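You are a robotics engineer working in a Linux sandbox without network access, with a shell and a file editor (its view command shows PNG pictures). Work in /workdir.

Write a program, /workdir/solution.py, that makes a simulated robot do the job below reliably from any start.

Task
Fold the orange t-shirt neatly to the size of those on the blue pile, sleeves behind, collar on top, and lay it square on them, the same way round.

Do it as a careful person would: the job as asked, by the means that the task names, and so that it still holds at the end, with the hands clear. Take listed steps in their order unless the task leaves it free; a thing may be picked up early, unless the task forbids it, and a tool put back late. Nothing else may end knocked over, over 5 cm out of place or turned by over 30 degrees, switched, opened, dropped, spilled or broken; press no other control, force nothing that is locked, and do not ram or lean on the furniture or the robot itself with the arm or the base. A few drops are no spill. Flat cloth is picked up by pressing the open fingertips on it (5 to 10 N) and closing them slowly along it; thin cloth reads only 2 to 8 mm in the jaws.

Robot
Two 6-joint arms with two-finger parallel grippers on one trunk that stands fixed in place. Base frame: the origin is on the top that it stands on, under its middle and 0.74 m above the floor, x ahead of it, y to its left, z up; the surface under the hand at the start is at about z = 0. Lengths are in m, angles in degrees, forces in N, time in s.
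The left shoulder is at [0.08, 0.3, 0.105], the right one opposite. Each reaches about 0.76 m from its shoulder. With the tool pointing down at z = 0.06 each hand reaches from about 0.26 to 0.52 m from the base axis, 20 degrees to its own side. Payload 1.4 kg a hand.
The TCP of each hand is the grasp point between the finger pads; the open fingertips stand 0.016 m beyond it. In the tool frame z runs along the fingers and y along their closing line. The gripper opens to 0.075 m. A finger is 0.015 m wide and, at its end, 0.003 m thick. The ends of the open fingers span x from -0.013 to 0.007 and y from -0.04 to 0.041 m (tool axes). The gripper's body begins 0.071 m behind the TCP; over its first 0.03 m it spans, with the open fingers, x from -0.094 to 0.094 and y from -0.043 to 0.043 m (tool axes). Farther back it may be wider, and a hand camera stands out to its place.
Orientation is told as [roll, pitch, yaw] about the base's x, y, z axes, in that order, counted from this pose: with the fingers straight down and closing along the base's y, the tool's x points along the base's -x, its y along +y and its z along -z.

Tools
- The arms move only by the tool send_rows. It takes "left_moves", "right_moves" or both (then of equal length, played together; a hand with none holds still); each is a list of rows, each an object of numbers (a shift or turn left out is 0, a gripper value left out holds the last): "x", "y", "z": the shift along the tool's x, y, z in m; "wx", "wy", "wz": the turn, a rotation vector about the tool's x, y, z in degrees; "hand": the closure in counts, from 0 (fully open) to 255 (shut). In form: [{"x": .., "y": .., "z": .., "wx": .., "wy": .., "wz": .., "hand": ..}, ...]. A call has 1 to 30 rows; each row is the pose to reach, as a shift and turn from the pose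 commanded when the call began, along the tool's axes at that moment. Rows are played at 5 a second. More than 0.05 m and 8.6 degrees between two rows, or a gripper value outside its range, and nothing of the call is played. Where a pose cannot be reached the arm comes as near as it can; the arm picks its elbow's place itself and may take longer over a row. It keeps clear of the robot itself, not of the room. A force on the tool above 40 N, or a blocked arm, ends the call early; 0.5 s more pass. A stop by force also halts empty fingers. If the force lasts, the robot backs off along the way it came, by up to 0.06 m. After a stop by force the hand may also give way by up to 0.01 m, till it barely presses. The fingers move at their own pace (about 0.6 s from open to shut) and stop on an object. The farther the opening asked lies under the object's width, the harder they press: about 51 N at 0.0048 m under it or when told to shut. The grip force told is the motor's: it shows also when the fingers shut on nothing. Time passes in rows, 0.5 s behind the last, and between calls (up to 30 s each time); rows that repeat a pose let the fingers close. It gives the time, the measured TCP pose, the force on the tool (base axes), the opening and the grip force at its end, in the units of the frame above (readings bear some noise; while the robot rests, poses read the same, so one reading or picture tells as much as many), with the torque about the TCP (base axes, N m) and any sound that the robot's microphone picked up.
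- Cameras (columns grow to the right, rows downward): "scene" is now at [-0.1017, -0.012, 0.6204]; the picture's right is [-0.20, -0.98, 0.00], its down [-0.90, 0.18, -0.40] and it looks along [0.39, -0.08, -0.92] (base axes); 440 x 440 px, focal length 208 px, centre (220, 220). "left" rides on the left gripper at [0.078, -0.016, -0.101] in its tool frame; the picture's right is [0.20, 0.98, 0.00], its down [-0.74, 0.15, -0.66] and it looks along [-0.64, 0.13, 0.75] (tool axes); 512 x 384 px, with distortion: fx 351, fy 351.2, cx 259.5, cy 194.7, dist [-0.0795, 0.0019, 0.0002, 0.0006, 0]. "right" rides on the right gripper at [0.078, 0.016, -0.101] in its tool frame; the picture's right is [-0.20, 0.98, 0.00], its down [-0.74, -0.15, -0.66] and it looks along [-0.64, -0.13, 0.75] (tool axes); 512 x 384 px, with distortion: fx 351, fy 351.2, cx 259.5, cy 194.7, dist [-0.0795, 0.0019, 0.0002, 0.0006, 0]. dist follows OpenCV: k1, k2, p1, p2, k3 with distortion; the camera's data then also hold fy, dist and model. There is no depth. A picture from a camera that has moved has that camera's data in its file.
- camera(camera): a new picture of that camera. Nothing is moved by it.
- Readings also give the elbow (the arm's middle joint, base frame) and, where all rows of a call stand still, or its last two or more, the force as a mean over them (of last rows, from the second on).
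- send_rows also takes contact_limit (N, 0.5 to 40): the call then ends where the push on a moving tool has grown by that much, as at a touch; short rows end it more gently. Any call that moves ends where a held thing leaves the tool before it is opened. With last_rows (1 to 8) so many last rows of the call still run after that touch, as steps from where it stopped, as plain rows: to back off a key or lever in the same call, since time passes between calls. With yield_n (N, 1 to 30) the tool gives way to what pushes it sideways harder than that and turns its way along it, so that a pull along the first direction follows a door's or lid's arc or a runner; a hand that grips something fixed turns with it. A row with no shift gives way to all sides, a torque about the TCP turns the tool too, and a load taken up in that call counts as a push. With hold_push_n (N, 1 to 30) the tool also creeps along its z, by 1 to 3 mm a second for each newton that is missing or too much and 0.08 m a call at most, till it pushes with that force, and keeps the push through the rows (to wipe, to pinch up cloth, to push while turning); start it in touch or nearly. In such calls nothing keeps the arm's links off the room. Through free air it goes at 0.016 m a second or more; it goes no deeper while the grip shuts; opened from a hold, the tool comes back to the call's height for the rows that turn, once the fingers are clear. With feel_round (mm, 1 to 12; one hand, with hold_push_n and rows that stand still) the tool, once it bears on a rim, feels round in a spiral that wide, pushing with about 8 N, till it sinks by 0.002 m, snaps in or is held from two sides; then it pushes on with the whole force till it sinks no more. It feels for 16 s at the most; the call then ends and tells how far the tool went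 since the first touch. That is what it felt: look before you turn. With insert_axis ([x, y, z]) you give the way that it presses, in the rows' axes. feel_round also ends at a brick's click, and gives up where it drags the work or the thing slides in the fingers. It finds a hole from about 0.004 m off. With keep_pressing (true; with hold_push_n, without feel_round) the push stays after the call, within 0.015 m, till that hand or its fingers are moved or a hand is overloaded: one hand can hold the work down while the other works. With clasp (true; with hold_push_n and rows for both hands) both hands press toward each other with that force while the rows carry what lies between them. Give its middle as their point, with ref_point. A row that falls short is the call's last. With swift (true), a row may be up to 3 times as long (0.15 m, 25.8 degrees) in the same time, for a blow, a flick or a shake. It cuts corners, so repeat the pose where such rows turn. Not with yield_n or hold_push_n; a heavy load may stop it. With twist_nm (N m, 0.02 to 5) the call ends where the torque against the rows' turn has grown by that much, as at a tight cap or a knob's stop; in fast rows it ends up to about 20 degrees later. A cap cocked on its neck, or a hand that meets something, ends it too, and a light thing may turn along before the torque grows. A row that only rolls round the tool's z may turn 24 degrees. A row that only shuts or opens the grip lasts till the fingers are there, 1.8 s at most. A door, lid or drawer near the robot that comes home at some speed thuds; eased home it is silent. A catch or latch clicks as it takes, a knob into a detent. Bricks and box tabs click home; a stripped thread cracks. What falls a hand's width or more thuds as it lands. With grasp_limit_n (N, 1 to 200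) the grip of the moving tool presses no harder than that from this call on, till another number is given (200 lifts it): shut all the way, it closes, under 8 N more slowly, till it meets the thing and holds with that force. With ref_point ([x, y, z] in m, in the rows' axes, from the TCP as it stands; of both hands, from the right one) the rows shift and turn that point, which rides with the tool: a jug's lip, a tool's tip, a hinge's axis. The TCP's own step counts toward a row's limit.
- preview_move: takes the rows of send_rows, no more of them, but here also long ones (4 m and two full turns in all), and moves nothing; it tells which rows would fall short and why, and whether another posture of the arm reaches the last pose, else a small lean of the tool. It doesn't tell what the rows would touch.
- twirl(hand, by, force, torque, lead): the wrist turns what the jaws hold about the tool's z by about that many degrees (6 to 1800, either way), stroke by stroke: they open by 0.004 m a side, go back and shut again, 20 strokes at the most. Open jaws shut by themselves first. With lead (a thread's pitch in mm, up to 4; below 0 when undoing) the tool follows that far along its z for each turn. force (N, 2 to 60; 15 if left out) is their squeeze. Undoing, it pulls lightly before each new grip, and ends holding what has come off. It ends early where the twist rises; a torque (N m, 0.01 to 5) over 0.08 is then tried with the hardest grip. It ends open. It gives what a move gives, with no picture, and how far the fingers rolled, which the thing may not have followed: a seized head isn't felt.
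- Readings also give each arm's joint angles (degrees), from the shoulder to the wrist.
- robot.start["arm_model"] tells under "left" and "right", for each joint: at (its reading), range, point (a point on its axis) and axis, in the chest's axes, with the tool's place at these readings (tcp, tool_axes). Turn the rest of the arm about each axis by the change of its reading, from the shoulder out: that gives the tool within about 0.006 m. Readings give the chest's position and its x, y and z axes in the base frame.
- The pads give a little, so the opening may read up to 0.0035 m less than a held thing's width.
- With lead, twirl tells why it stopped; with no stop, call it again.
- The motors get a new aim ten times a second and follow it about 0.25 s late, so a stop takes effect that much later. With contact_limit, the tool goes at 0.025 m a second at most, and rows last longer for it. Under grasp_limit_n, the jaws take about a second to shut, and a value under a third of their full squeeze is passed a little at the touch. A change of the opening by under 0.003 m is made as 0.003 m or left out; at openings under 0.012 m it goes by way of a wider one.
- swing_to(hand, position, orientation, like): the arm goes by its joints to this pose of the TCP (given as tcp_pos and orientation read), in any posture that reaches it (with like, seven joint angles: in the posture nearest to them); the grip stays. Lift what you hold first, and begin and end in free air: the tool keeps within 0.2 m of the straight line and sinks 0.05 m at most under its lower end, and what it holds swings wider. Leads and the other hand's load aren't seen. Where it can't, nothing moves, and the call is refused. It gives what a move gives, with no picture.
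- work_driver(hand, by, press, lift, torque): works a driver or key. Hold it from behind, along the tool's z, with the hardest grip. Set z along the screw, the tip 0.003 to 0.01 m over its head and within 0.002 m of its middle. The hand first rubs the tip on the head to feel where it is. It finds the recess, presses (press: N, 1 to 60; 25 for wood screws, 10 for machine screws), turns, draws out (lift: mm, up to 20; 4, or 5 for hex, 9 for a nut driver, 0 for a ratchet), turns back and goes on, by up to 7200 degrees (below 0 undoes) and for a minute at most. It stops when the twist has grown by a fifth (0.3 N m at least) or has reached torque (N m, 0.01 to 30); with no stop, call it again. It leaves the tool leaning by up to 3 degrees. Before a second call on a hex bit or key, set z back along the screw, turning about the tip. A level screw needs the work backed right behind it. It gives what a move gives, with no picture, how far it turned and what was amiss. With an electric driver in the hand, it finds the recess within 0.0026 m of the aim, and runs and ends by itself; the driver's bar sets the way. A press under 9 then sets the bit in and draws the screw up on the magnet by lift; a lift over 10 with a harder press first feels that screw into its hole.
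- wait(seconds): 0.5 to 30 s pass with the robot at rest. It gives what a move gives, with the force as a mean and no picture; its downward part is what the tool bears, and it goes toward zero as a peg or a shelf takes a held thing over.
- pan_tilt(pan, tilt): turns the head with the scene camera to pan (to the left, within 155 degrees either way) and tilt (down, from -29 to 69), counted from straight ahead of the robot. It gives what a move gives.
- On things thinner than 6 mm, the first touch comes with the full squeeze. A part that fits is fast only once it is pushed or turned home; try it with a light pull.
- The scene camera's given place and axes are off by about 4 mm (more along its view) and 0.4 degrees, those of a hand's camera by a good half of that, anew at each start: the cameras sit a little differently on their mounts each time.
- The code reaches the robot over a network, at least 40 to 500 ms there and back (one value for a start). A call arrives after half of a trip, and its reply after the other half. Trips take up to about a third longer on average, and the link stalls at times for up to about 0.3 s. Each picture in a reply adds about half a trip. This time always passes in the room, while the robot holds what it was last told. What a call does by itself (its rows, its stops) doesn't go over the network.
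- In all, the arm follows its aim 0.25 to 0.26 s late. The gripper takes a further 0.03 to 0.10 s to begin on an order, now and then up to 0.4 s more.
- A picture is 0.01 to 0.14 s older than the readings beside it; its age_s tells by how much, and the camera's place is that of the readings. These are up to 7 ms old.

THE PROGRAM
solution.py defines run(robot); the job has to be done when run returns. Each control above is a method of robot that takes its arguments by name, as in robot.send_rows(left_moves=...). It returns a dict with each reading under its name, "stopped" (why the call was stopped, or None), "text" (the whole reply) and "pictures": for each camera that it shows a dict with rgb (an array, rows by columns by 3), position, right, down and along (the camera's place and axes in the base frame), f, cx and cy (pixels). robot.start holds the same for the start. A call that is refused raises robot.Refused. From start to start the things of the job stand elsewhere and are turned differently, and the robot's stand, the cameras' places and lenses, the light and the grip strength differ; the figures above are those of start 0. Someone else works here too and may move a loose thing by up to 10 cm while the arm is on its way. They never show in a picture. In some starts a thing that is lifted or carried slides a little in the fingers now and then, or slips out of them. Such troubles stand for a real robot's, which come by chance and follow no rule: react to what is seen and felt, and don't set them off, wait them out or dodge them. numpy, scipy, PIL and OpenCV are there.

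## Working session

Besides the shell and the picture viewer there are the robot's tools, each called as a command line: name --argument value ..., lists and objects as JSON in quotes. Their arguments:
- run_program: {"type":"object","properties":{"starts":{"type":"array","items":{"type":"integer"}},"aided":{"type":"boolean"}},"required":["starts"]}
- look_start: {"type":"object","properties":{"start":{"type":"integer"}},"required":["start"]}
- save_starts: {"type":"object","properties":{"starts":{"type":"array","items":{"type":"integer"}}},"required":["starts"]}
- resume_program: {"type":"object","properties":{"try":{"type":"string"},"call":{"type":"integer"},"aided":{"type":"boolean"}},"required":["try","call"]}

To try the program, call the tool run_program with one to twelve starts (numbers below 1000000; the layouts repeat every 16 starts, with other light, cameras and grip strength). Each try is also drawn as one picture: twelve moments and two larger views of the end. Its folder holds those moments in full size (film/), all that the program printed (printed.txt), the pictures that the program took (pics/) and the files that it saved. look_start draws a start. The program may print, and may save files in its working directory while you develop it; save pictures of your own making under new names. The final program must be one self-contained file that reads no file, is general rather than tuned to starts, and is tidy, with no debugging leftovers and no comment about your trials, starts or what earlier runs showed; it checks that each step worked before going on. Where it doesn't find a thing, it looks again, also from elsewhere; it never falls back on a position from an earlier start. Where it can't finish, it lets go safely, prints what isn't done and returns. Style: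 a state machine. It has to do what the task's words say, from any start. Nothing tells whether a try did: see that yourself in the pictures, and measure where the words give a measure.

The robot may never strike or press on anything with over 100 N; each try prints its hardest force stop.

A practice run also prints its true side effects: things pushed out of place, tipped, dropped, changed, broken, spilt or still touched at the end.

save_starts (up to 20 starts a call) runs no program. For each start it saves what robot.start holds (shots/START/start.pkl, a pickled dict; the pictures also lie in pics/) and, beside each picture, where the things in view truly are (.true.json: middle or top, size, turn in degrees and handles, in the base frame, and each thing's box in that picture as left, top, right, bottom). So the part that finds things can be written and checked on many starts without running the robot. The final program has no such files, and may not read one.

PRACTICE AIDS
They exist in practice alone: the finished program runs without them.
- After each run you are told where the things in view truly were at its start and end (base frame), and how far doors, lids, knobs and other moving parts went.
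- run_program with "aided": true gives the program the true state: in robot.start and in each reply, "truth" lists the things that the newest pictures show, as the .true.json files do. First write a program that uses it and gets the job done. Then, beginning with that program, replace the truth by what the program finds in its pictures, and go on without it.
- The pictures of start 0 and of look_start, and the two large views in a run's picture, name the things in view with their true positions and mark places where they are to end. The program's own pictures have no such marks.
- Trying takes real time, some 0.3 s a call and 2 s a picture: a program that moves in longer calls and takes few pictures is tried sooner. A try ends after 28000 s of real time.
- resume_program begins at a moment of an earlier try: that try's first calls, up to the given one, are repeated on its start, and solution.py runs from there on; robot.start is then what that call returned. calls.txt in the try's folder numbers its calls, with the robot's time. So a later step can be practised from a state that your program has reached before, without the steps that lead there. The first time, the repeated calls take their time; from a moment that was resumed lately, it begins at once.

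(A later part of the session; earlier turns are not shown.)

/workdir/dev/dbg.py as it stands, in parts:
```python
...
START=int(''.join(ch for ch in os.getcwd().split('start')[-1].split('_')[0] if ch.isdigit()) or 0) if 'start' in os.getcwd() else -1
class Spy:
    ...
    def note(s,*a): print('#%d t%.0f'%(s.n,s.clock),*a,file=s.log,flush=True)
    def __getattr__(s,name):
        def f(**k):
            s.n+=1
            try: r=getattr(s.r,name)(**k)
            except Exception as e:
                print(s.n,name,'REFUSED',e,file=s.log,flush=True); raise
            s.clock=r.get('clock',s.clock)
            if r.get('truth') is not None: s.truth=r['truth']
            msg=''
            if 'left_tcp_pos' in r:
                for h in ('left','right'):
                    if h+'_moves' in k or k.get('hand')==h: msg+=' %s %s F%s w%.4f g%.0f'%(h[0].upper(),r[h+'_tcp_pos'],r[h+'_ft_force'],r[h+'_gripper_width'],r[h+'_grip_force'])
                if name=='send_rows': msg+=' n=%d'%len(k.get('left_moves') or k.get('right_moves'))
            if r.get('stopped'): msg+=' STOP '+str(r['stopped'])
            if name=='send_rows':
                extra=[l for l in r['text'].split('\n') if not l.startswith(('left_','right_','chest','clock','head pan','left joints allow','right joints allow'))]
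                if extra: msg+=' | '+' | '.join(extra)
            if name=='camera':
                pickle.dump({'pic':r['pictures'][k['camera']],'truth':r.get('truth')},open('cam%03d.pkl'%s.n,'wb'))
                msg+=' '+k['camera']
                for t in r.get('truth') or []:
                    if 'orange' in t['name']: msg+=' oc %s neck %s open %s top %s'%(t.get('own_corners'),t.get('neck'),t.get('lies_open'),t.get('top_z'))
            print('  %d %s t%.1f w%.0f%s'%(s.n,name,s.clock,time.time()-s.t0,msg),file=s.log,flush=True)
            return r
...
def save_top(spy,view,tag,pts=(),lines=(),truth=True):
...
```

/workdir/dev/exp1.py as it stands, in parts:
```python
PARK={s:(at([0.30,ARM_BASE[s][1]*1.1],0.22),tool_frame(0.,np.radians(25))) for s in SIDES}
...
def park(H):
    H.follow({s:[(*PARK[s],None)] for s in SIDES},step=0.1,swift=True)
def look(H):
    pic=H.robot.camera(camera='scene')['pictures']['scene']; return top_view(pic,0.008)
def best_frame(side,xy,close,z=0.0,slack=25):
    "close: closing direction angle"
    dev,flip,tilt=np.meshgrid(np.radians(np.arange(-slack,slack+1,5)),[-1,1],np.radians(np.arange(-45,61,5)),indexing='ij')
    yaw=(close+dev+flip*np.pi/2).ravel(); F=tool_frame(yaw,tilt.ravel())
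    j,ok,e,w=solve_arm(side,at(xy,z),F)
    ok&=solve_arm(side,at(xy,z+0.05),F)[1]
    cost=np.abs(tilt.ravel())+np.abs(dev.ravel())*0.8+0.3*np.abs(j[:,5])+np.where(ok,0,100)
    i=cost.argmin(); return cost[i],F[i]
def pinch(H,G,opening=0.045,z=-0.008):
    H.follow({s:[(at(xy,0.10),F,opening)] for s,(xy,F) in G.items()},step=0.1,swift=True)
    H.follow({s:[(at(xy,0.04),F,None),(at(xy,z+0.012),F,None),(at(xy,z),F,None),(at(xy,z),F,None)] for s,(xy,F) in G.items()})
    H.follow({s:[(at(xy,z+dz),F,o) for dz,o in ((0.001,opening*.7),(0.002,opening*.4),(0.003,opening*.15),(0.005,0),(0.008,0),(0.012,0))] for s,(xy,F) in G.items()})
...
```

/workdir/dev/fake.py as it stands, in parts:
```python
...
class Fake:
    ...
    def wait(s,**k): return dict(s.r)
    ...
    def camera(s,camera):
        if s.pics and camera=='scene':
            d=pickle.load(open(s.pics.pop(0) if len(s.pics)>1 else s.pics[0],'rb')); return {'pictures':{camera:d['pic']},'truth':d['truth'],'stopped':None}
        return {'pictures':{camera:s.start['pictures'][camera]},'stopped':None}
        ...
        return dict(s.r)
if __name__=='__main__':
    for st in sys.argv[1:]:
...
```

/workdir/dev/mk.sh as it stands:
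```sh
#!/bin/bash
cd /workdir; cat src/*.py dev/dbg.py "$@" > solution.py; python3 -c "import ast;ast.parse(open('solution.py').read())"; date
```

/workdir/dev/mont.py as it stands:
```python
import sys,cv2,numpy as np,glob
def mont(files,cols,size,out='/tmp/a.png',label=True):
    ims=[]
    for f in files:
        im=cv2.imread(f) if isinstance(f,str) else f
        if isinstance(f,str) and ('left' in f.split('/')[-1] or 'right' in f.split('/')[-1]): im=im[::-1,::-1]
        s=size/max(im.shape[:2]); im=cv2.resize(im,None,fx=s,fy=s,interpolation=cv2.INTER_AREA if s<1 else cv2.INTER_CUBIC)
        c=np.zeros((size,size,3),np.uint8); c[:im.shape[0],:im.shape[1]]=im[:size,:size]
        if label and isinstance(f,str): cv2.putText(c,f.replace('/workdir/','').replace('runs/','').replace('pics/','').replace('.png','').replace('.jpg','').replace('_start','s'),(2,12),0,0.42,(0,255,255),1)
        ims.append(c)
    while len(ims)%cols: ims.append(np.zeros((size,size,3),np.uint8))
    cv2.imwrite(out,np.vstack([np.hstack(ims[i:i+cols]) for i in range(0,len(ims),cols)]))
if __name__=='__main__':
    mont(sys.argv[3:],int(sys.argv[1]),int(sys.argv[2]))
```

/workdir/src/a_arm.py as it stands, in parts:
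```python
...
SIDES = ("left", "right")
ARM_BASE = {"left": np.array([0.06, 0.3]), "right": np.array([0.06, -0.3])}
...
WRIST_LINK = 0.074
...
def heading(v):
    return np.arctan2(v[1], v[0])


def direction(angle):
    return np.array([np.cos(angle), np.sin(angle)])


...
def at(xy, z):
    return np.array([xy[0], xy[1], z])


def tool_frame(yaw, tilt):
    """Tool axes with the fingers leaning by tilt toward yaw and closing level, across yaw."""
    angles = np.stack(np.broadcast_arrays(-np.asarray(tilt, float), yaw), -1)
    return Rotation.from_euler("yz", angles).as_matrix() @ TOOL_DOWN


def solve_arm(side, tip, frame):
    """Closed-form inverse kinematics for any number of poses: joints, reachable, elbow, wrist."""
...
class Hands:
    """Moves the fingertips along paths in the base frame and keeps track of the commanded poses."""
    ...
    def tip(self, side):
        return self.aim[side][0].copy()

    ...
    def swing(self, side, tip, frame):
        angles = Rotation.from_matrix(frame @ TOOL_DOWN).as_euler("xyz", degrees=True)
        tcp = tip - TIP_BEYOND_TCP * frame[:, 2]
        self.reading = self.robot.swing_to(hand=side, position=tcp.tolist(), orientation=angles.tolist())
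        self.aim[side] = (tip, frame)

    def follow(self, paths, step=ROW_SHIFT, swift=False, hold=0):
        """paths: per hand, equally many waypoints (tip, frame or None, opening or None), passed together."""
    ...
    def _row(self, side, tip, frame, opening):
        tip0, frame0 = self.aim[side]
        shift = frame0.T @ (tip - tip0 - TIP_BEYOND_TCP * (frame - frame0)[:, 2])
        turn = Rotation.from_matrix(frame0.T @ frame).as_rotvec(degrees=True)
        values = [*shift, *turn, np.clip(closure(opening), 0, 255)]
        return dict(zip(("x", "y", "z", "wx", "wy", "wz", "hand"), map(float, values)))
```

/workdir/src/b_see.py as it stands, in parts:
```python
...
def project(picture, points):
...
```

View /tmp/a.png

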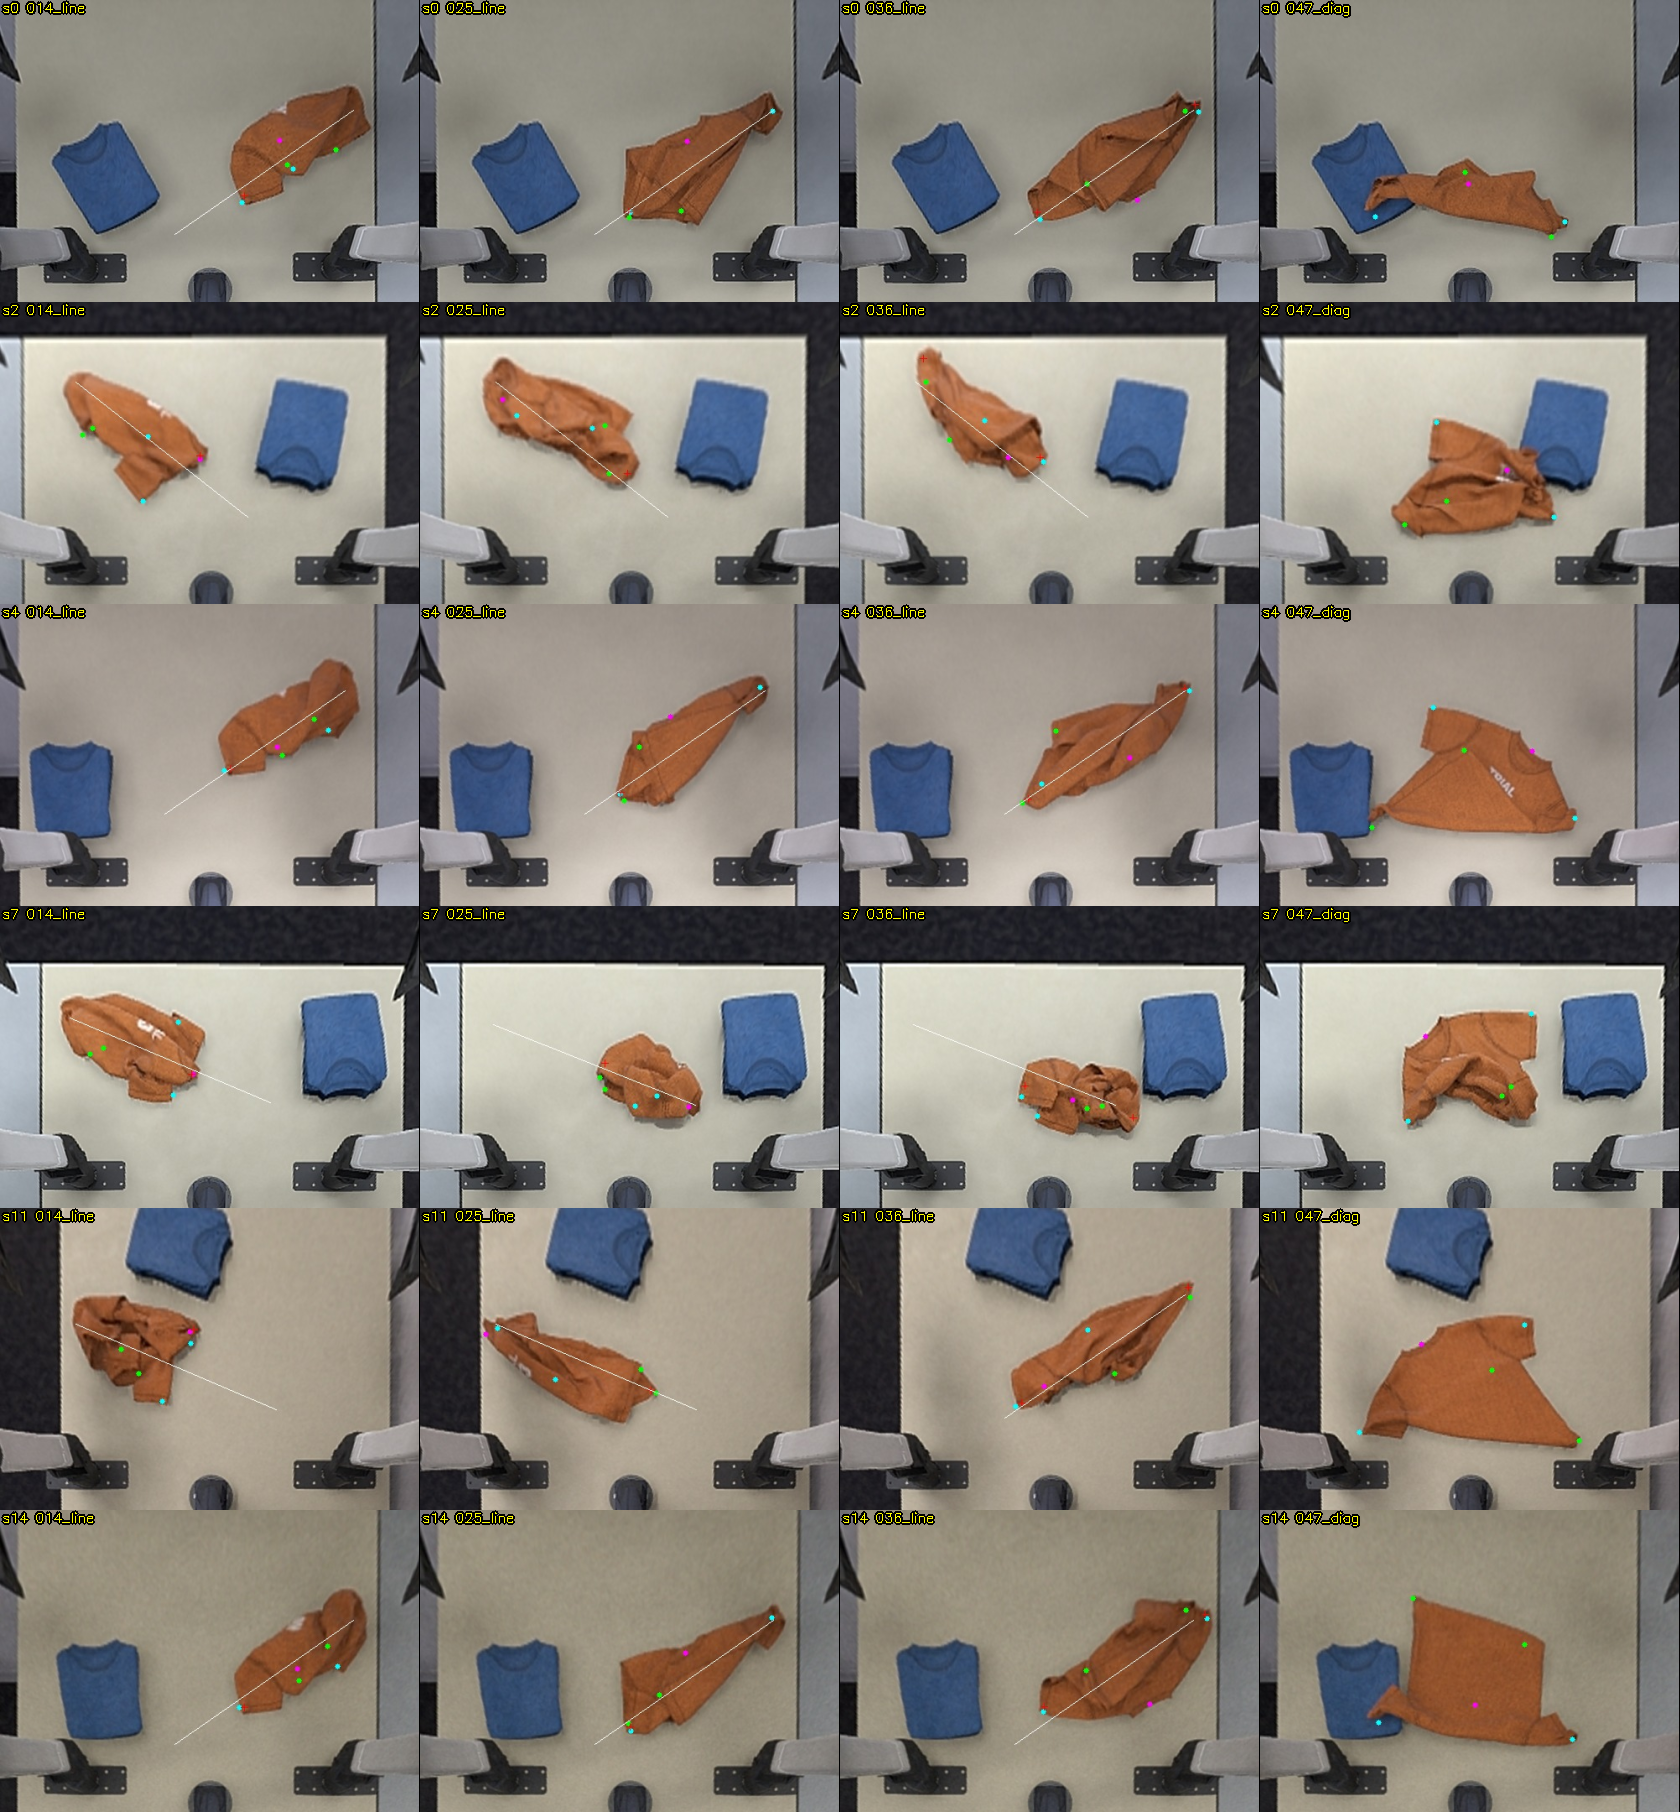

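```bash
cd /workdir; cat > dev/zoom.py <<'E'
import sys,pickle
exec(open('/workdir/src/a_arm.py').read()); exec(open('/workdir/src/b_see.py').read())
def zoom(f,X=(0.05,0.6),Y=(-0.35,0.35),res=0.0008,z=0.004,grid=True):
    d=pickle.load(open(f,'rb')); p=d['pic']
    xs=np.arange(X[1],X[0],-res); ys=np.arange(Y[1],Y[0],-res)
    P=np.stack([*np.meshgrid(xs,ys,indexing='ij'),np.full((len(xs),len(ys)),z)],-1)
    im=cv2.remap(np.ascontiguousarray(p['rgb']),(project(p,P)-0.5).astype('f'),None,cv2.INTER_CUBIC)[...,::-1].copy()
    px=lambda q:(int((Y[1]-q[1])/res),int((X[1]-q[0])/res))
    if grid:
      for x in np.arange(-0.1,0.8,0.1):
        for y in np.arange(-0.5,0.6,0.1):
            cv2.drawMarker(im,px((x,y)),(0,0,0),cv2.MARKER_CROSS,7,1)
            if abs(y-np.floor(Y[1]*10-.3)/10)<.01 or abs(x-np.floor(X[1]*10-.3)/10)<.01: cv2.putText(im,'%.1f,%.1f'%(x,y),px((x,y)),0,0.4,(0,0,0),1)
    for t in d['truth'] or []:
        if 'own_corners' in t:
            for q,c in zip(t['own_corners']+[t['neck']],[(0,255,0)]*2+[(255,255,0)]*2+[(255,0,255)]): cv2.circle(im,px(q),3,c,-1)
    return im
if __name__=='__main__':
    ims=[zoom(f) for f in sys.argv[1:]]
    if len(ims)%2 and len(ims)>1: ims.append(ims[0]*0)
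    cv2.imwrite('/tmp/a.png',np.vstack([np.hstack(ims[i:i+2]) for i in range(0,len(ims),2)]))
E
python3 dev/zoom.py runs/005_start11/cam047.pkl runs/005_start4/cam047.pkl
```

```text
(no output)
```

View /tmp/a.png

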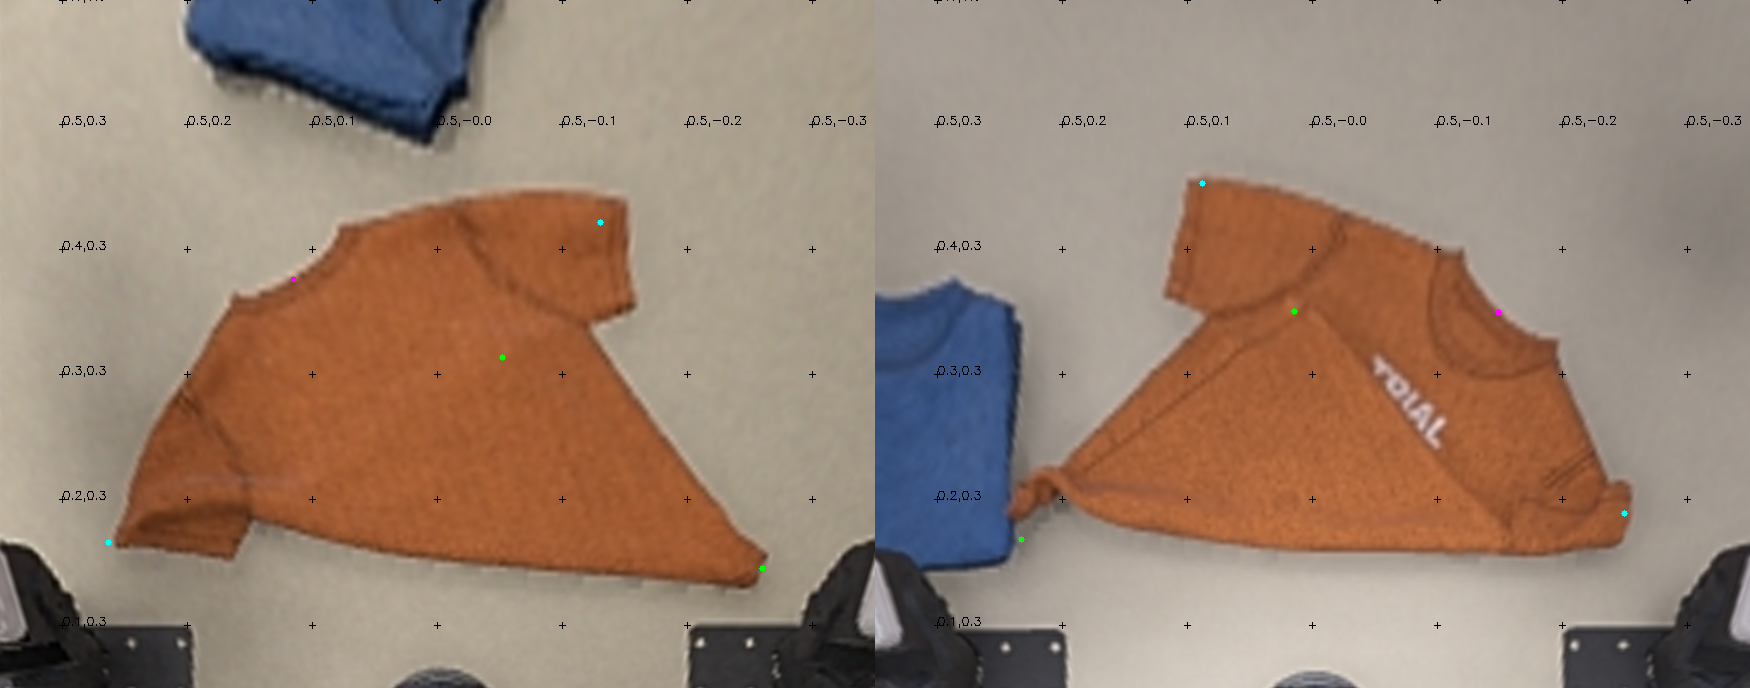

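```bash
cd /workdir; sed '/^def run/,$d' dev/exp1.py > dev/common.py; cat > dev/exp2.py <<'E'
def resync(robot):
    robot=Spy(robot)
    robot.start=robot.wait(seconds=0.5)
    H=Hands(robot)
    for s in SIDES: H.swing(s,*PARK[s])
    return robot,H
def run(robot):
    robot,H=resync(robot)
    try:
        if START==4: G={'left':((0.425,0.0),np.radians(-20)),'right':((0.25,-0.212),np.radians(-62))}; x0,x1,yc=0.56,0.17,-0.06
        else: G={'left':((0.262,0.203),np.radians(60)),'right':((0.428,-0.04),np.radians(12))}; x0,x1,yc=0.5,0.14,-0.05
        F={s:best_frame(s,np.array(G[s][0]),G[s][1],slack=10)[1] for s in SIDES}
        robot.note({s:(np.degrees(heading(-F[s][:2,0])).round(),F[s][:,2].round(2)) for s in SIDES})
        pinch(H,{s:(np.array(G[s][0]),F[s]) for s in SIDES},0.04)
        for s in SIDES: robot.camera(camera=s)
        D=np.linalg.norm(np.array(G['left'][0])-G['right'][0])+0.005
        u=np.array(G['left'][0])-G['right'][0]; turn=Rotation.from_euler('z',np.pi/2-heading(u)).as_matrix()
        sg={'left':1,'right':-1}
        H.follow({s:[(at(H.tip(s),0.1),None,None),(np.array([0.42,yc+sg[s]*D/2,0.44]),turn@F[s],None)] for s in SIDES})
        H.follow({s:[(np.array([0.42,yc+sg[s]*D/2,z]),turn@F[s],None) for z in (0.35,0.44,0.35,0.44,0.44)] for s in SIDES},step=0.14,swift=True)
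        robot.camera(camera='scene')
        H.follow({s:[(np.array([x0,yc+sg[s]*D/2,0.38]),turn@F[s],None),(np.array([x1+0.05,yc+sg[s]*D/2,0.04]),turn@F[s],None),(np.array([x1,yc+sg[s]*D/2,0.008]),None,None)] for s in SIDES})
        robot.camera(camera='scene')
        H.follow({s:[(H.tip(s),None,0.03),(H.tip(s)+[-0.02,0,0.01],None,0.04),(H.tip(s)+[-0.03,0,0.1],None,None)] for s in SIDES})
        park(H); v=look(H); save_top(robot,v,'flat')
    except Exception as e:
        robot.note('EXC',traceback.format_exc()); print('EXC',e)
E
dev/mk.sh dev/common.py dev/exp2.py; python3 dev/fake.py 4 11; grep "^#" /tmp/fk_start{4,11}/log.txt
```

```text
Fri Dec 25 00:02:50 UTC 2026
4 clock 20
EXC the right hand cannot reach [ 0.158 -0.232  0.136]
11 clock 18
/tmp/fk_start4/log.txt:#3 t0 {'left': (np.float64(-115.0), array([-0.04, -0.08, -1.  ])), 'right': (np.float64(28.0), array([ 0.,  0., -1.]))}
/tmp/fk_start11/log.txt:#3 t0 {'left': (np.float64(-30.0), array([ 0.,  0., -1.])), 'right': (np.float64(102.0), array([ 0.,  0., -1.]))}
/tmp/fk_start11/log.txt:#14 t18 EXC Traceback (most recent call last):
```

```bash
cd /workdir; sed -i 's/x0,x1,yc=0.5,0.14,-0.05/x0,x1,yc=0.5,0.15,0.0/' dev/exp2.py; dev/mk.sh dev/common.py dev/exp2.py; python3 dev/fake.py 11
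```

```text
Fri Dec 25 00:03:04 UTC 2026
11 clock 19
```

resume_program --try "005_start4" --call 47 --aided true

```text
start 4: the program ran to its end; ended at 115 s after 16 calls; force stops 0; side effects: none; picture: runs/006_start4/film.png
truly, at the start (base frame, m): orange t-shirt middle [0.183, -0.14, 0.028], its own corners (two of the hem, then the upper outer ends) [[0.125, -0.11, 0.002], [0.136, -0.202, 0.002], [0.161, -0.234, 0.001], [0.156, -0.051, 0.001]], the middle of its top edge [0.277, -0.18, 0.002], 20% lying open; folded blue t-shirt middle [0.247, 0.321, 0.031], turned -88.0 degrees; folded blue t-shirt middle [0.257, 0.325, 0.01], turned -91.0 degrees
truly, at the end (base frame, m): orange t-shirt middle [0.314, -0.055, 0.006], its own corners (two of the hem, then the upper outer ends) [[0.51, 0.14, 0.002], [0.446, -0.132, 0.001], [0.249, -0.227, 0.001], [0.17, 0.155, 0.013]], the middle of its top edge [0.18, -0.091, 0.023], 84% lying open; folded blue t-shirt middle [0.247, 0.321, 0.031], turned -88.0 degrees; folded blue t-shirt middle [0.257, 0.325, 0.01], turned -91.0 degrees
```

resume_program --try "005_start11" --call 47 --aided true

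```text
start 11: the program ran to its end; ended at 101 s after 16 calls; force stops 0; side effects: none; picture: runs/007_start11/film.png
truly, at the start (base frame, m): orange t-shirt middle [0.16, 0.06, 0.028], its own corners (two of the hem, then the upper outer ends) [[0.184, 0.121, 0.002], [0.094, 0.101, 0.002], [0.064, 0.074, 0.001], [0.246, 0.096, 0.001]], the middle of its top edge [0.13, -0.037, 0.002], 21% lying open; folded blue t-shirt middle [0.587, 0.073, 0.031], turned 165.0 degrees; folded blue t-shirt middle [0.587, 0.064, 0.01], turned 162.0 degrees
truly, at the end (base frame, m): orange t-shirt middle [0.281, 0.005, 0.005], its own corners (two of the hem, then the upper outer ends) [[0.465, -0.152, 0.006], [0.456, 0.135, 0.001], [0.163, 0.243, 0.003], [0.192, -0.201, 0.001]], the middle of its top edge [0.089, 0.007, 0.002], 89% lying open; folded blue t-shirt middle [0.587, 0.073, 0.031], turned 165.0 degrees
```

```bash
cd /workdir/runs; ls -d 00[6-9]*; cat 006*/log.txt | cut -c1-220; ls -la --time-style=full-iso 00[67]*/log.txt
```

```text
006_start4
007_start11
  1 wait t90.2 w1
  2 swing_to t91.2 w1 L [0.2937, 0.3309, 0.2338] F[-0.9, -0.4, -0.4] w0.0499 g0
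  3 swing_to t92.1 w1 R [0.2932, -0.33, 0.2339] F[-2.8, -0.9, -3.6] w0.0501 g0
#3 t92 {'left': (np.float64(-115.0), array([-0.04, -0.08, -1.  ])), 'right': (np.float64(28.0), array([ 0.,  0., -1.]))}
  4 send_rows t94.0 w2 L [0.425, 0.002, 0.1133] F[-4.2, 4.5, -3.1] w0.0399 g0 R [0.2493, -0.2122, 0.1168] F[-2.1, -0.9, 0.5] w0.0400 g0 n=5
  5 send_rows t95.8 w5 L [0.4244, 0.0021, 0.0201] F[3.7, -5.1, 6.5] w0.0400 g0 R [0.2499, -0.2122, 0.0181] F[1.5, 0.4, 8.2] w0.0400 g0 n=5
  6 send_rows t97.8 w13 L [0.4258, 0.0012, 0.0235] F[-7.5, 6.0, -1.3] w0.0029 g50 R [0.2495, -0.2106, 0.0194] F[-1.8, -0.3, -0.3] w0.0021 g50 n=6
  7 camera t97.8 w15 left oc [[0.174, 0.226, 0.033], [0.363, 0.007, 0.014], [0.201, -0.257, 0.021], [0.464, 0.08, 0.009]] neck [0.356, -0.156, 0.002] open 0.61 top 0.039
  8 camera t97.8 w17 right oc [[0.174, 0.226, 0.033], [0.363, 0.007, 0.014], [0.201, -0.257, 0.021], [0.464, 0.08, 0.009]] neck [0.356, -0.156, 0.002] open 0.61 top 0.039
  9 send_rows t102.7 w35 L [0.4079, 0.085, 0.4406] F[4.4, -5.2, 11.4] w0.0027 g50 R [0.4055, -0.2008, 0.4435] F[-2.2, -2.1, -7.4] w0.0021 g50 n=17
  10 send_rows t104.9 w42 L [0.4081, 0.0863, 0.4415] F[0.4, -0.3, -2.5] w0.0027 g50 R [0.4094, -0.2014, 0.4424] F[0.8, -0.1, 0.8] w0.0021 g50 n=7
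  11 camera t104.9 w44 scene oc [[0.344, 0.094, 0.084], [0.399, -0.135, 0.036], [0.375, -0.24, 0.306], [0.423, 0.135, 0.372]] neck [0.412, -0.086, 0.47] open 0.13 top 0.487
  12 send_rows t110.6 w68 L [0.1737, 0.077, 0.0249] F[3.7, -4.6, 1.9] w0.0027 g50 R [0.1842, -0.1964, 0.0287] F[2.5, 1.9, 0.9] w0.0021 g50 n=23 | right hand out of reach, approached as far as the arm can: row 23 (row 23:
  13 camera t110.6 w70 scene oc [[0.51, 0.14, 0.002], [0.446, -0.132, 0.001], [0.249, -0.228, 0.001], [0.178, 0.158, 0.015]] neck [0.215, -0.089, 0.021] open 0.8 top 0.047
  14 send_rows t112.4 w76 L [0.1515, 0.0815, 0.0342] F[0.2, -1.0, -2.0] w0.0396 g0 R [0.1826, -0.1982, 0.0289] F[0.8, 0.5, 0.1] w0.0400 g0 n=4 | right hand out of reach, approached as far as the arm can: row 2 (row 2: th
  15 send_rows t114.1 w81 L [0.3018, 0.3326, 0.1427] F[-3.2, -1.3, -1.5] w0.0396 g0 R [0.3275, -0.3337, 0.1381] F[-1.9, 0.1, -1.7] w0.0400 g0 n=4
  16 camera t114.1 w83 scene oc [[0.51, 0.14, 0.002], [0.446, -0.132, 0.001], [0.249, -0.227, 0.001], [0.17, 0.155, 0.013]] neck [0.18, -0.091, 0.023] open 0.84 top 0.033
-rw-r--r-- 1 agent agent 2600 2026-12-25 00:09:17.816979546 +0000 006_start4/log.txt
-rw-r--r-- 1 agent agent 2286 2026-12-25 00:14:59.600623745 +0000 007_start11/log.txt
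```

```bash
cd /workdir; grep -h "out of" runs/00[567]*/log.txt | cut -d'|' -f2- | cut -c1-400 | head; python3 dev/zoom.py runs/006_start4/cam016.pkl runs/007_start11/cam016.pkl; cp /tmp/a.png /tmp/b.png; python3 dev/mont.py 4 437 $(ls runs/006_start4/pics/*.png | tail -5 | head -4); python3 -c "
import cv2,numpy as np
a=cv2.imread('/tmp/a.png');b=cv2.imread('/tmp/b.png');w=min(a.shape[1],b.shape[1]);cv2.imwrite('/tmp/a.png',np.vstack([a[:,:w],b[:,:w]]))"
```

```text
 right hand out of reach, approached as far as the arm can: row 23 (row 23: the arm would meet the robot's body; short by 0.012 m and 0.0 degrees)
 right hand out of reach, approached as far as the arm can: row 2 (row 2: the arm would meet the robot's body; short by 0.023 m and 0.0 degrees)
```

View /tmp/a.png

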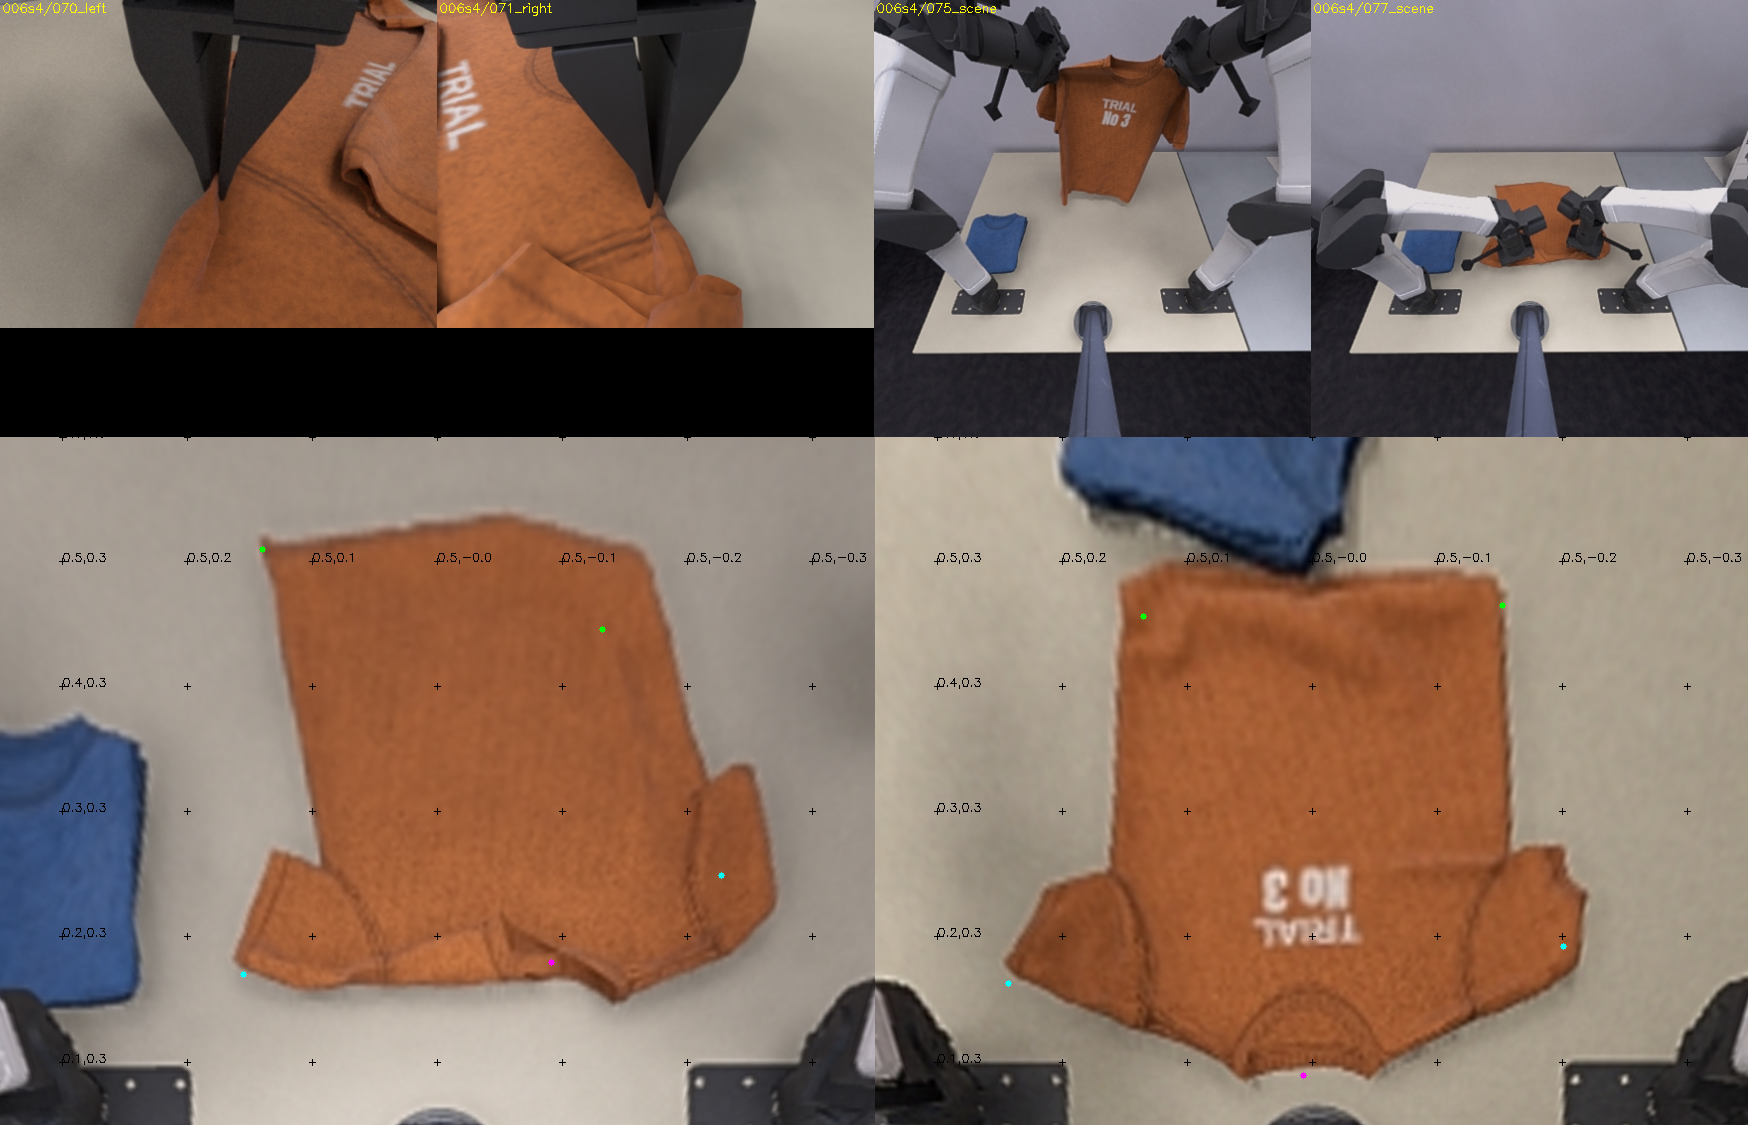

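```bash
cd /workdir; cat > dev/exp3.py <<'E'
def run(robot):
    H=Hands(robot); rng=np.random.default_rng(START); out=[]
    for s in SIDES: H.swing(s,*PARK[s])
    t0=time.time()
    def prev(paths):
        r=robot.preview_move(**{s+'_moves':[H._row(s,p,F,0.04) for p,F in path] for s,path in paths.items()})
        if len(out)<3: print({k:v for k,v in r.items()})
        out.append((paths,r['text']))
    while time.time()-t0<200 and len(out)<600:
        if START%2==0:
            s=SIDES[rng.integers(2)]
            az=rng.uniform(-0.7,1.9)*(-1 if s=='left' else 1); r=rng.uniform(0.08,0.3); z=rng.choice([0.,0.,0.05,0.12])
            p=at(ARM_BASE[s]+r*direction(az),z); F=tool_frame(az+rng.uniform(-2,2),np.radians(rng.uniform(-30,35)))
            p0=at(ARM_BASE[s]+0.32*direction(az*0.6),0.08); F0=tool_frame(az*0.6,0.1)
            p1=at(ARM_BASE[s]+0.32*direction(az),z)
            if not (solve_arm(s,p,F)[1] and solve_arm(s,p1,F)[1]): continue
            prev({s:[(p0,F0),(p1,F),(p,F)]})
        else:
            c=rng.uniform([0.18,-0.2],[0.5,0.2]); u=direction(np.pi/2+rng.uniform(-1.7,1.7)); d=rng.uniform(0.08,0.3); z=rng.choice([0.,0.,0.1])
            paths={}
            for s,k in zip(SIDES,(1,-1)):
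                p=at(c+k*u*d/2,z); az=heading(p[:2]-ARM_BASE[s]); F=tool_frame(az+rng.uniform(-1.8,1.8),np.radians(rng.uniform(-15,40)))
                p1=p+at(k*u*0.05,0)+[0,k*0.07,0]
                if solve_arm(s,p,F)[1] and solve_arm(s,p1,F)[1] and min(np.linalg.norm(q[:2]-ARM_BASE[s]) for q in (p,p1))>0.24: paths[s]=[(p1,F),(p,F)]
            if len(paths)==2: prev(paths)
    pickle.dump(out,open('prev.pkl','wb')); print(len(out))
E
dev/mk.sh dev/common.py dev/exp3.py
```

```text
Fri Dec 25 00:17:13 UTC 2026
```

run_program --starts '[0,1,2,3]'

```text
start 0: the program ran to its end; ended at 81 s after 602 calls; force stops 0; side effects: none; picture: runs/008_start0/film.png
truly, at the start (base frame, m): orange t-shirt middle [0.203, -0.054, 0.028], its own corners (two of the hem, then the upper outer ends) [[0.143, -0.027, 0.002], [0.159, -0.118, 0.002], [0.186, -0.149, 0.001], [0.17, 0.034, 0.001]], the middle of its top edge [0.299, -0.088, 0.002], 20% lying open; folded blue t-shirt middle [0.266, 0.238, 0.031], turned -60.0 degrees; folded blue t-shirt middle [0.272, 0.243, 0.01], turned -62.0 degrees
truly, at the end (base frame, m): orange t-shirt middle [0.203, -0.054, 0.028], its own corners (two of the hem, then the upper outer ends) [[0.143, -0.027, 0.002], [0.159, -0.118, 0.002], [0.186, -0.149, 0.001], [0.17, 0.034, 0.001]], the middle of its top edge [0.299, -0.088, 0.002], 20% lying open; folded blue t-shirt middle [0.266, 0.238, 0.031], turned -60.0 degrees; folded blue t-shirt middle [0.272, 0.243, 0.01], turned -62.0 degrees
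{'stopped': None, 'text': "right hand would fall short: row 2, 3 (row 2: the arm would meet the robot's body; short by 0.015 m and 1.0 degrees; another posture of the arm reaches the last pose)", 'right hand would fall short': "row 2, 3 (row 2: the arm would meet the robot's body; short by 0.015 m and 1.0 degrees; another posture of the arm reaches the last pose)", 'pictures': {}}
{'stopped': None, 'text': 'every row is in reach', 'every row is in reach': '', 'pictures': {}}
{'stopped': None, 'text': "right hand would fall short: row 2, 3 (row 2: the arm would meet the robot's body; short by 0.141 m and 49.0 degrees; no clear posture reaches the last pose from here)", 'right hand would fall short': "row 2, 3 (row 2: the arm would meet the robot's body; short by 0.141 m and 49.0 degrees; no clear posture reaches the last pose from here)", 'pictures': {}}
600

start 1: the program ran to its end; ended at 55 s after 602 calls; force stops 0; side effects: none; picture: runs/008_start1/film.png
truly, at the start (base frame, m): orange t-shirt middle [0.357, 0.169, 0.028], its own corners (two of the hem, then the upper outer ends) [[0.418, 0.147, 0.002], [0.396, 0.236, 0.002], [0.367, 0.265, 0.001], [0.395, 0.084, 0.001]], the middle of its top edge [0.258, 0.197, 0.002], 20% lying open; folded blue t-shirt middle [0.404, -0.183, 0.031], turned 81.0 degrees; folded blue t-shirt middle [0.394, -0.181, 0.01], turned 78.0 degrees
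truly, at the end (base frame, m): orange t-shirt middle [0.357, 0.169, 0.028], its own corners (two of the hem, then the upper outer ends) [[0.418, 0.147, 0.002], [0.396, 0.236, 0.002], [0.367, 0.265, 0.001], [0.395, 0.084, 0.001]], the middle of its top edge [0.258, 0.197, 0.002], 20% lying open; folded blue t-shirt middle [0.404, -0.183, 0.031], turned 81.0 degrees; folded blue t-shirt middle [0.394, -0.181, 0.01], turned 78.0 degrees
{'stopped': None, 'text': 'every row is in reach', 'every row is in reach': '', 'pictures': {}}
{'stopped': None, 'text': 'every row is in reach', 'every row is in reach': '', 'pictures': {}}
{'stopped': None, 'text': 'every row is in reach', 'every row is in reach': '', 'pictures': {}}
600

start 2: the program ran to its end; ended at 171 s after 602 calls; force stops 0; side effects: none; picture: runs/008_start2/film.png
truly, at the start (base frame, m): orange t-shirt middle [0.31, 0.121, 0.028], its own corners (two of the hem, then the upper outer ends) [[0.375, 0.123, 0.002], [0.321, 0.198, 0.002], [0.284, 0.214, 0.001], [0.377, 0.056, 0.001]], the middle of its top edge [0.208, 0.11, 0.002], 20% lying open; folded blue t-shirt middle [0.365, -0.209, 0.031], turned 78.0 degrees; folded blue t-shirt middle [0.356, -0.207, 0.01], turned 75.0 degrees
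truly, at the end (base frame, m): orange t-shirt middle [0.31, 0.121, 0.028], its own corners (two of the hem, then the upper outer ends) [[0.375, 0.123, 0.002], [0.321, 0.198, 0.002], [0.284, 0.214, 0.001], [0.377, 0.056, 0.001]], the middle of its top edge [0.208, 0.11, 0.002], 20% lying open; folded blue t-shirt middle [0.365, -0.209, 0.031], turned 78.0 degrees; folded blue t-shirt middle [0.356, -0.207, 0.01], turned 75.0 degrees
{'stopped': None, 'text': 'every row is in reach', 'every row is in reach': '', 'pictures': {}}
{'stopped': None, 'text': "right hand would fall short: row 3 (row 3: the arm would meet the robot's body; short by 0.03 m and 0.0 degrees; no clear posture reaches the last pose from here)", 'right hand would fall short': "row 3 (row 3: the arm would meet the robot's body; short by 0.03 m and 0.0 degrees; no clear posture reaches the last pose from here)", 'pictures': {}}
{'stopped': None, 'text': 'every row is in reach', 'every row is in reach': '', 'pictures': {}}
600

start 3: the program ran to its end; ended at 93 s after 602 calls; force stops 0; side effects: none; picture: runs/008_start3/film.png
truly, at the start (base frame, m): orange t-shirt middle [0.297, 0.196, 0.028], its own corners (two of the hem, then the upper outer ends) [[0.361, 0.206, 0.002], [0.299, 0.274, 0.002], [0.26, 0.286, 0.001], [0.371, 0.14, 0.001]], the middle of its top edge [0.197, 0.173, 0.002], 20% lying open; folded blue t-shirt middle [0.352, -0.151, 0.031], turned 81.0 degrees; folded blue t-shirt middle [0.342, -0.148, 0.01], turned 78.0 degrees
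truly, at the end (base frame, m): orange t-shirt middle [0.297, 0.196, 0.028], its own corners (two of the hem, then the upper outer ends) [[0.361, 0.206, 0.002], [0.299, 0.274, 0.002], [0.26, 0.286, 0.001], [0.371, 0.14, 0.001]], the middle of its top edge [0.197, 0.173, 0.002], 20% lying open; folded blue t-shirt middle [0.352, -0.151, 0.031], turned 81.0 degrees; folded blue t-shirt middle [0.342, -0.148, 0.01], turned 78.0 degrees
{'stopped': None, 'text': "left hand would fall short: row 1, 2 (row 1: the arm would meet the robot's body; short by 0.031 m and 7.0 degrees; another posture of the arm reaches the last pose)", 'left hand would fall short': "row 1, 2 (row 1: the arm would meet the robot's body; short by 0.031 m and 7.0 degrees; another posture of the arm reaches the last pose)", 'pictures': {}}
{'stopped': None, 'text': 'left hand would fall short: row 2 (row 2: the arm would meet the other arm; short by 0.043 m and 0.0 degrees; another posture of the arm reaches the last pose)\nright hand would fall short: row 2 (row 2: the arm would meet the other arm; short by 0.03 m and 0.0 degrees; another posture of the arm reaches the last pose)', 'left hand would fall short': 'row 2 (row 2: the arm would meet the other arm; short by 0.043 m and 0.0 degrees; another posture of the arm reaches the last pose)', 'right hand would fall short': 'row 2 (row 2: the arm would meet the other arm; short by 0.03 m and 0.0 degrees; another posture of the arm reaches the last pose)', 'pictures': {}}
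{'stopped': None, 'text': 'every row is in reach', 'every row is in reach': '', 'pictures': {}}
600
```

```bash
cd /workdir; cat > dev/fitcol.py <<'E'
import pickle,re
exec(open('/workdir/src/a_arm.py').read())
own=[];pair=[]
for st in (0,2):
    for paths,t in pickle.load(open(f'runs/008_start{st}/prev.pkl','rb')):
        s=list(paths)[0]; p,F=paths[s][-1]
        if 'every row' in t: own.append((s,p,F,1))
        elif 'short: row 3 (row 3: the arm would meet the robot' in t: own.append((s,p,F,0))
for st in (1,3):
    for paths,t in pickle.load(open(f'runs/008_start{st}/prev.pkl','rb')):
        if 'every row' in t: pair.append((paths,1))
        elif 'row 2 (row 2: the arm would meet the other' in t and 'row 1' not in t and 'body' not in t: pair.append((paths,0))
print(len(own),sum(o[3] for o in own),len(pair),sum(o[1] for o in pair))
def pts(s,p,F):
    j,ok,e,w=solve_arm(s,p,F); sg=-1 if s=='left' else 1
    sw=j[0]; a=np.array([np.cos(sw),np.sin(sw),0]); fore=np.pi/2-j[1]-j[2]; pitch=fore-j[3]
    j4=w-WRIST_LINK*(a*np.cos(pitch)+[0,0,np.sin(pitch)])
    T=np.array([[0,0,-0.02],[-0.015,0,-0.075],[-0.03,0.035,-0.1],[-0.03,-0.035,-0.1],[0.085,0.016*sg,-0.12],[0.04,0.008*sg,-0.125],[-0.044,0,-0.135]])
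    return np.vstack([p+T@F.T,w,j4,j4+(e-j4)*.25,j4+(e-j4)*.5,j4+(e-j4)*.75,e]),e,j
names='tip fing bodyL bodyR cam stalk motor wrist j4 f1 f2 f3 elbow'.split()
def seg(P,a,b):
    t=np.clip((P-a)@(b-a)/((b-a)@(b-a)),0,1); return np.linalg.norm(P-a-t[:,None]*(b-a),axis=1)
D=[];Y=[];extra=[]
for s,p,F,ok in own:
    P,e,j=pts(s,p,F); b=at(ARM_BASE[s],0); sh=b+[0.02*np.cos(j[0]),0.02*np.sin(j[0]),0.105]
    D.append(np.stack([seg(P,b,b+[0,0,0.11]),seg(P,sh,e),seg(P,np.array([0.01,0,0]),np.array([-0.06,0,0.55]))])[:,:8]);Y.append(ok); extra.append((s,np.linalg.norm(p[:2]-ARM_BASE[s]).round(3),p[2],np.degrees(j).round()))
D=np.array(D);Y=np.array(Y)*2-1
D2=np.array([np.linalg.norm(pts('left',*q['left'][-1])[0][:,None]-pts('right',*q['right'][-1])[0][None],axis=-1) for q,ok in pair]);Y2=np.array([ok for q,ok in pair])*2-1
def c1(x): return (D-x[13:16][None,:,None]-x[:8]).min((1,2))
def c2(x): return (D2-x[:13][:,None]-x[:13][None]).min((1,2))
x0=np.r_[np.full(13,0.04),0.05,0.04,0.04]
f=lambda x:np.logaddexp(0,-Y*c1(x)/0.005).sum()+np.logaddexp(0,-Y2*c2(x)/0.005).sum()+2000*((x-x0)**2).sum()
x=optimize.minimize(f,x0,method='Powell').x
print(dict(zip(names+['base','upper','pole'],x.round(3))))
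for c,y in ((c1(x),Y),(c2(x),Y2)):
    print('err',(c*y<0).mean(),'worst blocked',np.sort(c[y<0])[::-1][:8].round(3),'worst free',np.sort(c[y>0])[:8].round(3))
c=c1(x)
for i in np.argsort(-c*(Y<0))[:5]: print(c[i].round(3),extra[i])
r=np.array([e[1] for e in extra])
for lo in np.arange(0.08,0.3,0.02): m=(r>=lo)&(r<lo+.02); print(round(lo,2),m.sum(),(Y[m]>0).mean().round(2))
E
python3 dev/fitcol.py
```

```text
1025 855 1076 822
{'tip': np.float64(0.01), 'fing': np.float64(0.038), 'bodyL': np.float64(0.023), 'bodyR': np.float64(0.024), 'cam': np.float64(-0.008), 'stalk': np.float64(-0.009), 'motor': np.float64(0.053), 'wrist': np.float64(0.054), 'j4': np.float64(0.019), 'f1': np.float64(0.051), 'f2': np.float64(0.037), 'f3': np.float64(0.04), 'elbow': np.float64(0.099), 'base': np.float64(0.083), 'upper': np.float64(0.04), 'pole': np.float64(0.058)}
err 0.05170731707317073 worst blocked [0.029 0.025 0.025 0.024 0.02  0.019 0.019 0.018] worst free [-0.058 -0.033 -0.022 -0.017 -0.015 -0.015 -0.015 -0.014]
err 0.07527881040892194 worst blocked [0.033 0.024 0.02  0.019 0.019 0.016 0.015 0.015] worst free [-0.065 -0.061 -0.061 -0.058 -0.056 -0.047 -0.046 -0.042]
0.029 ('left', np.float64(0.185), np.float64(0.0), array([-77., -17., 147.,  50.,  10.,  90.]))
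0.025 ('right', np.float64(0.141), np.float64(0.0), array([ 90., -10., 144.,  56., -11., -49.]))
0.025 ('right', np.float64(0.162), np.float64(0.0), array([ 80.,  -7., 145.,  53., -20., -60.]))
0.024 ('left', np.float64(0.161), np.float64(0.0), array([-77.,  -1., 134.,  55.,  -4., -25.]))
0.02 ('right', np.float64(0.15), np.float64(0.0), array([ 94., -13., 146.,  54., -11., -60.]))
0.08 52 0.15
0.1 72 0.35
0.12 65 0.62
0.14 88 0.77
0.16 93 0.85
0.18 98 0.98
0.2 104 0.92
0.22 103 0.98
0.24 115 0.97
0.26 116 0.97
0.28 113 0.98
```

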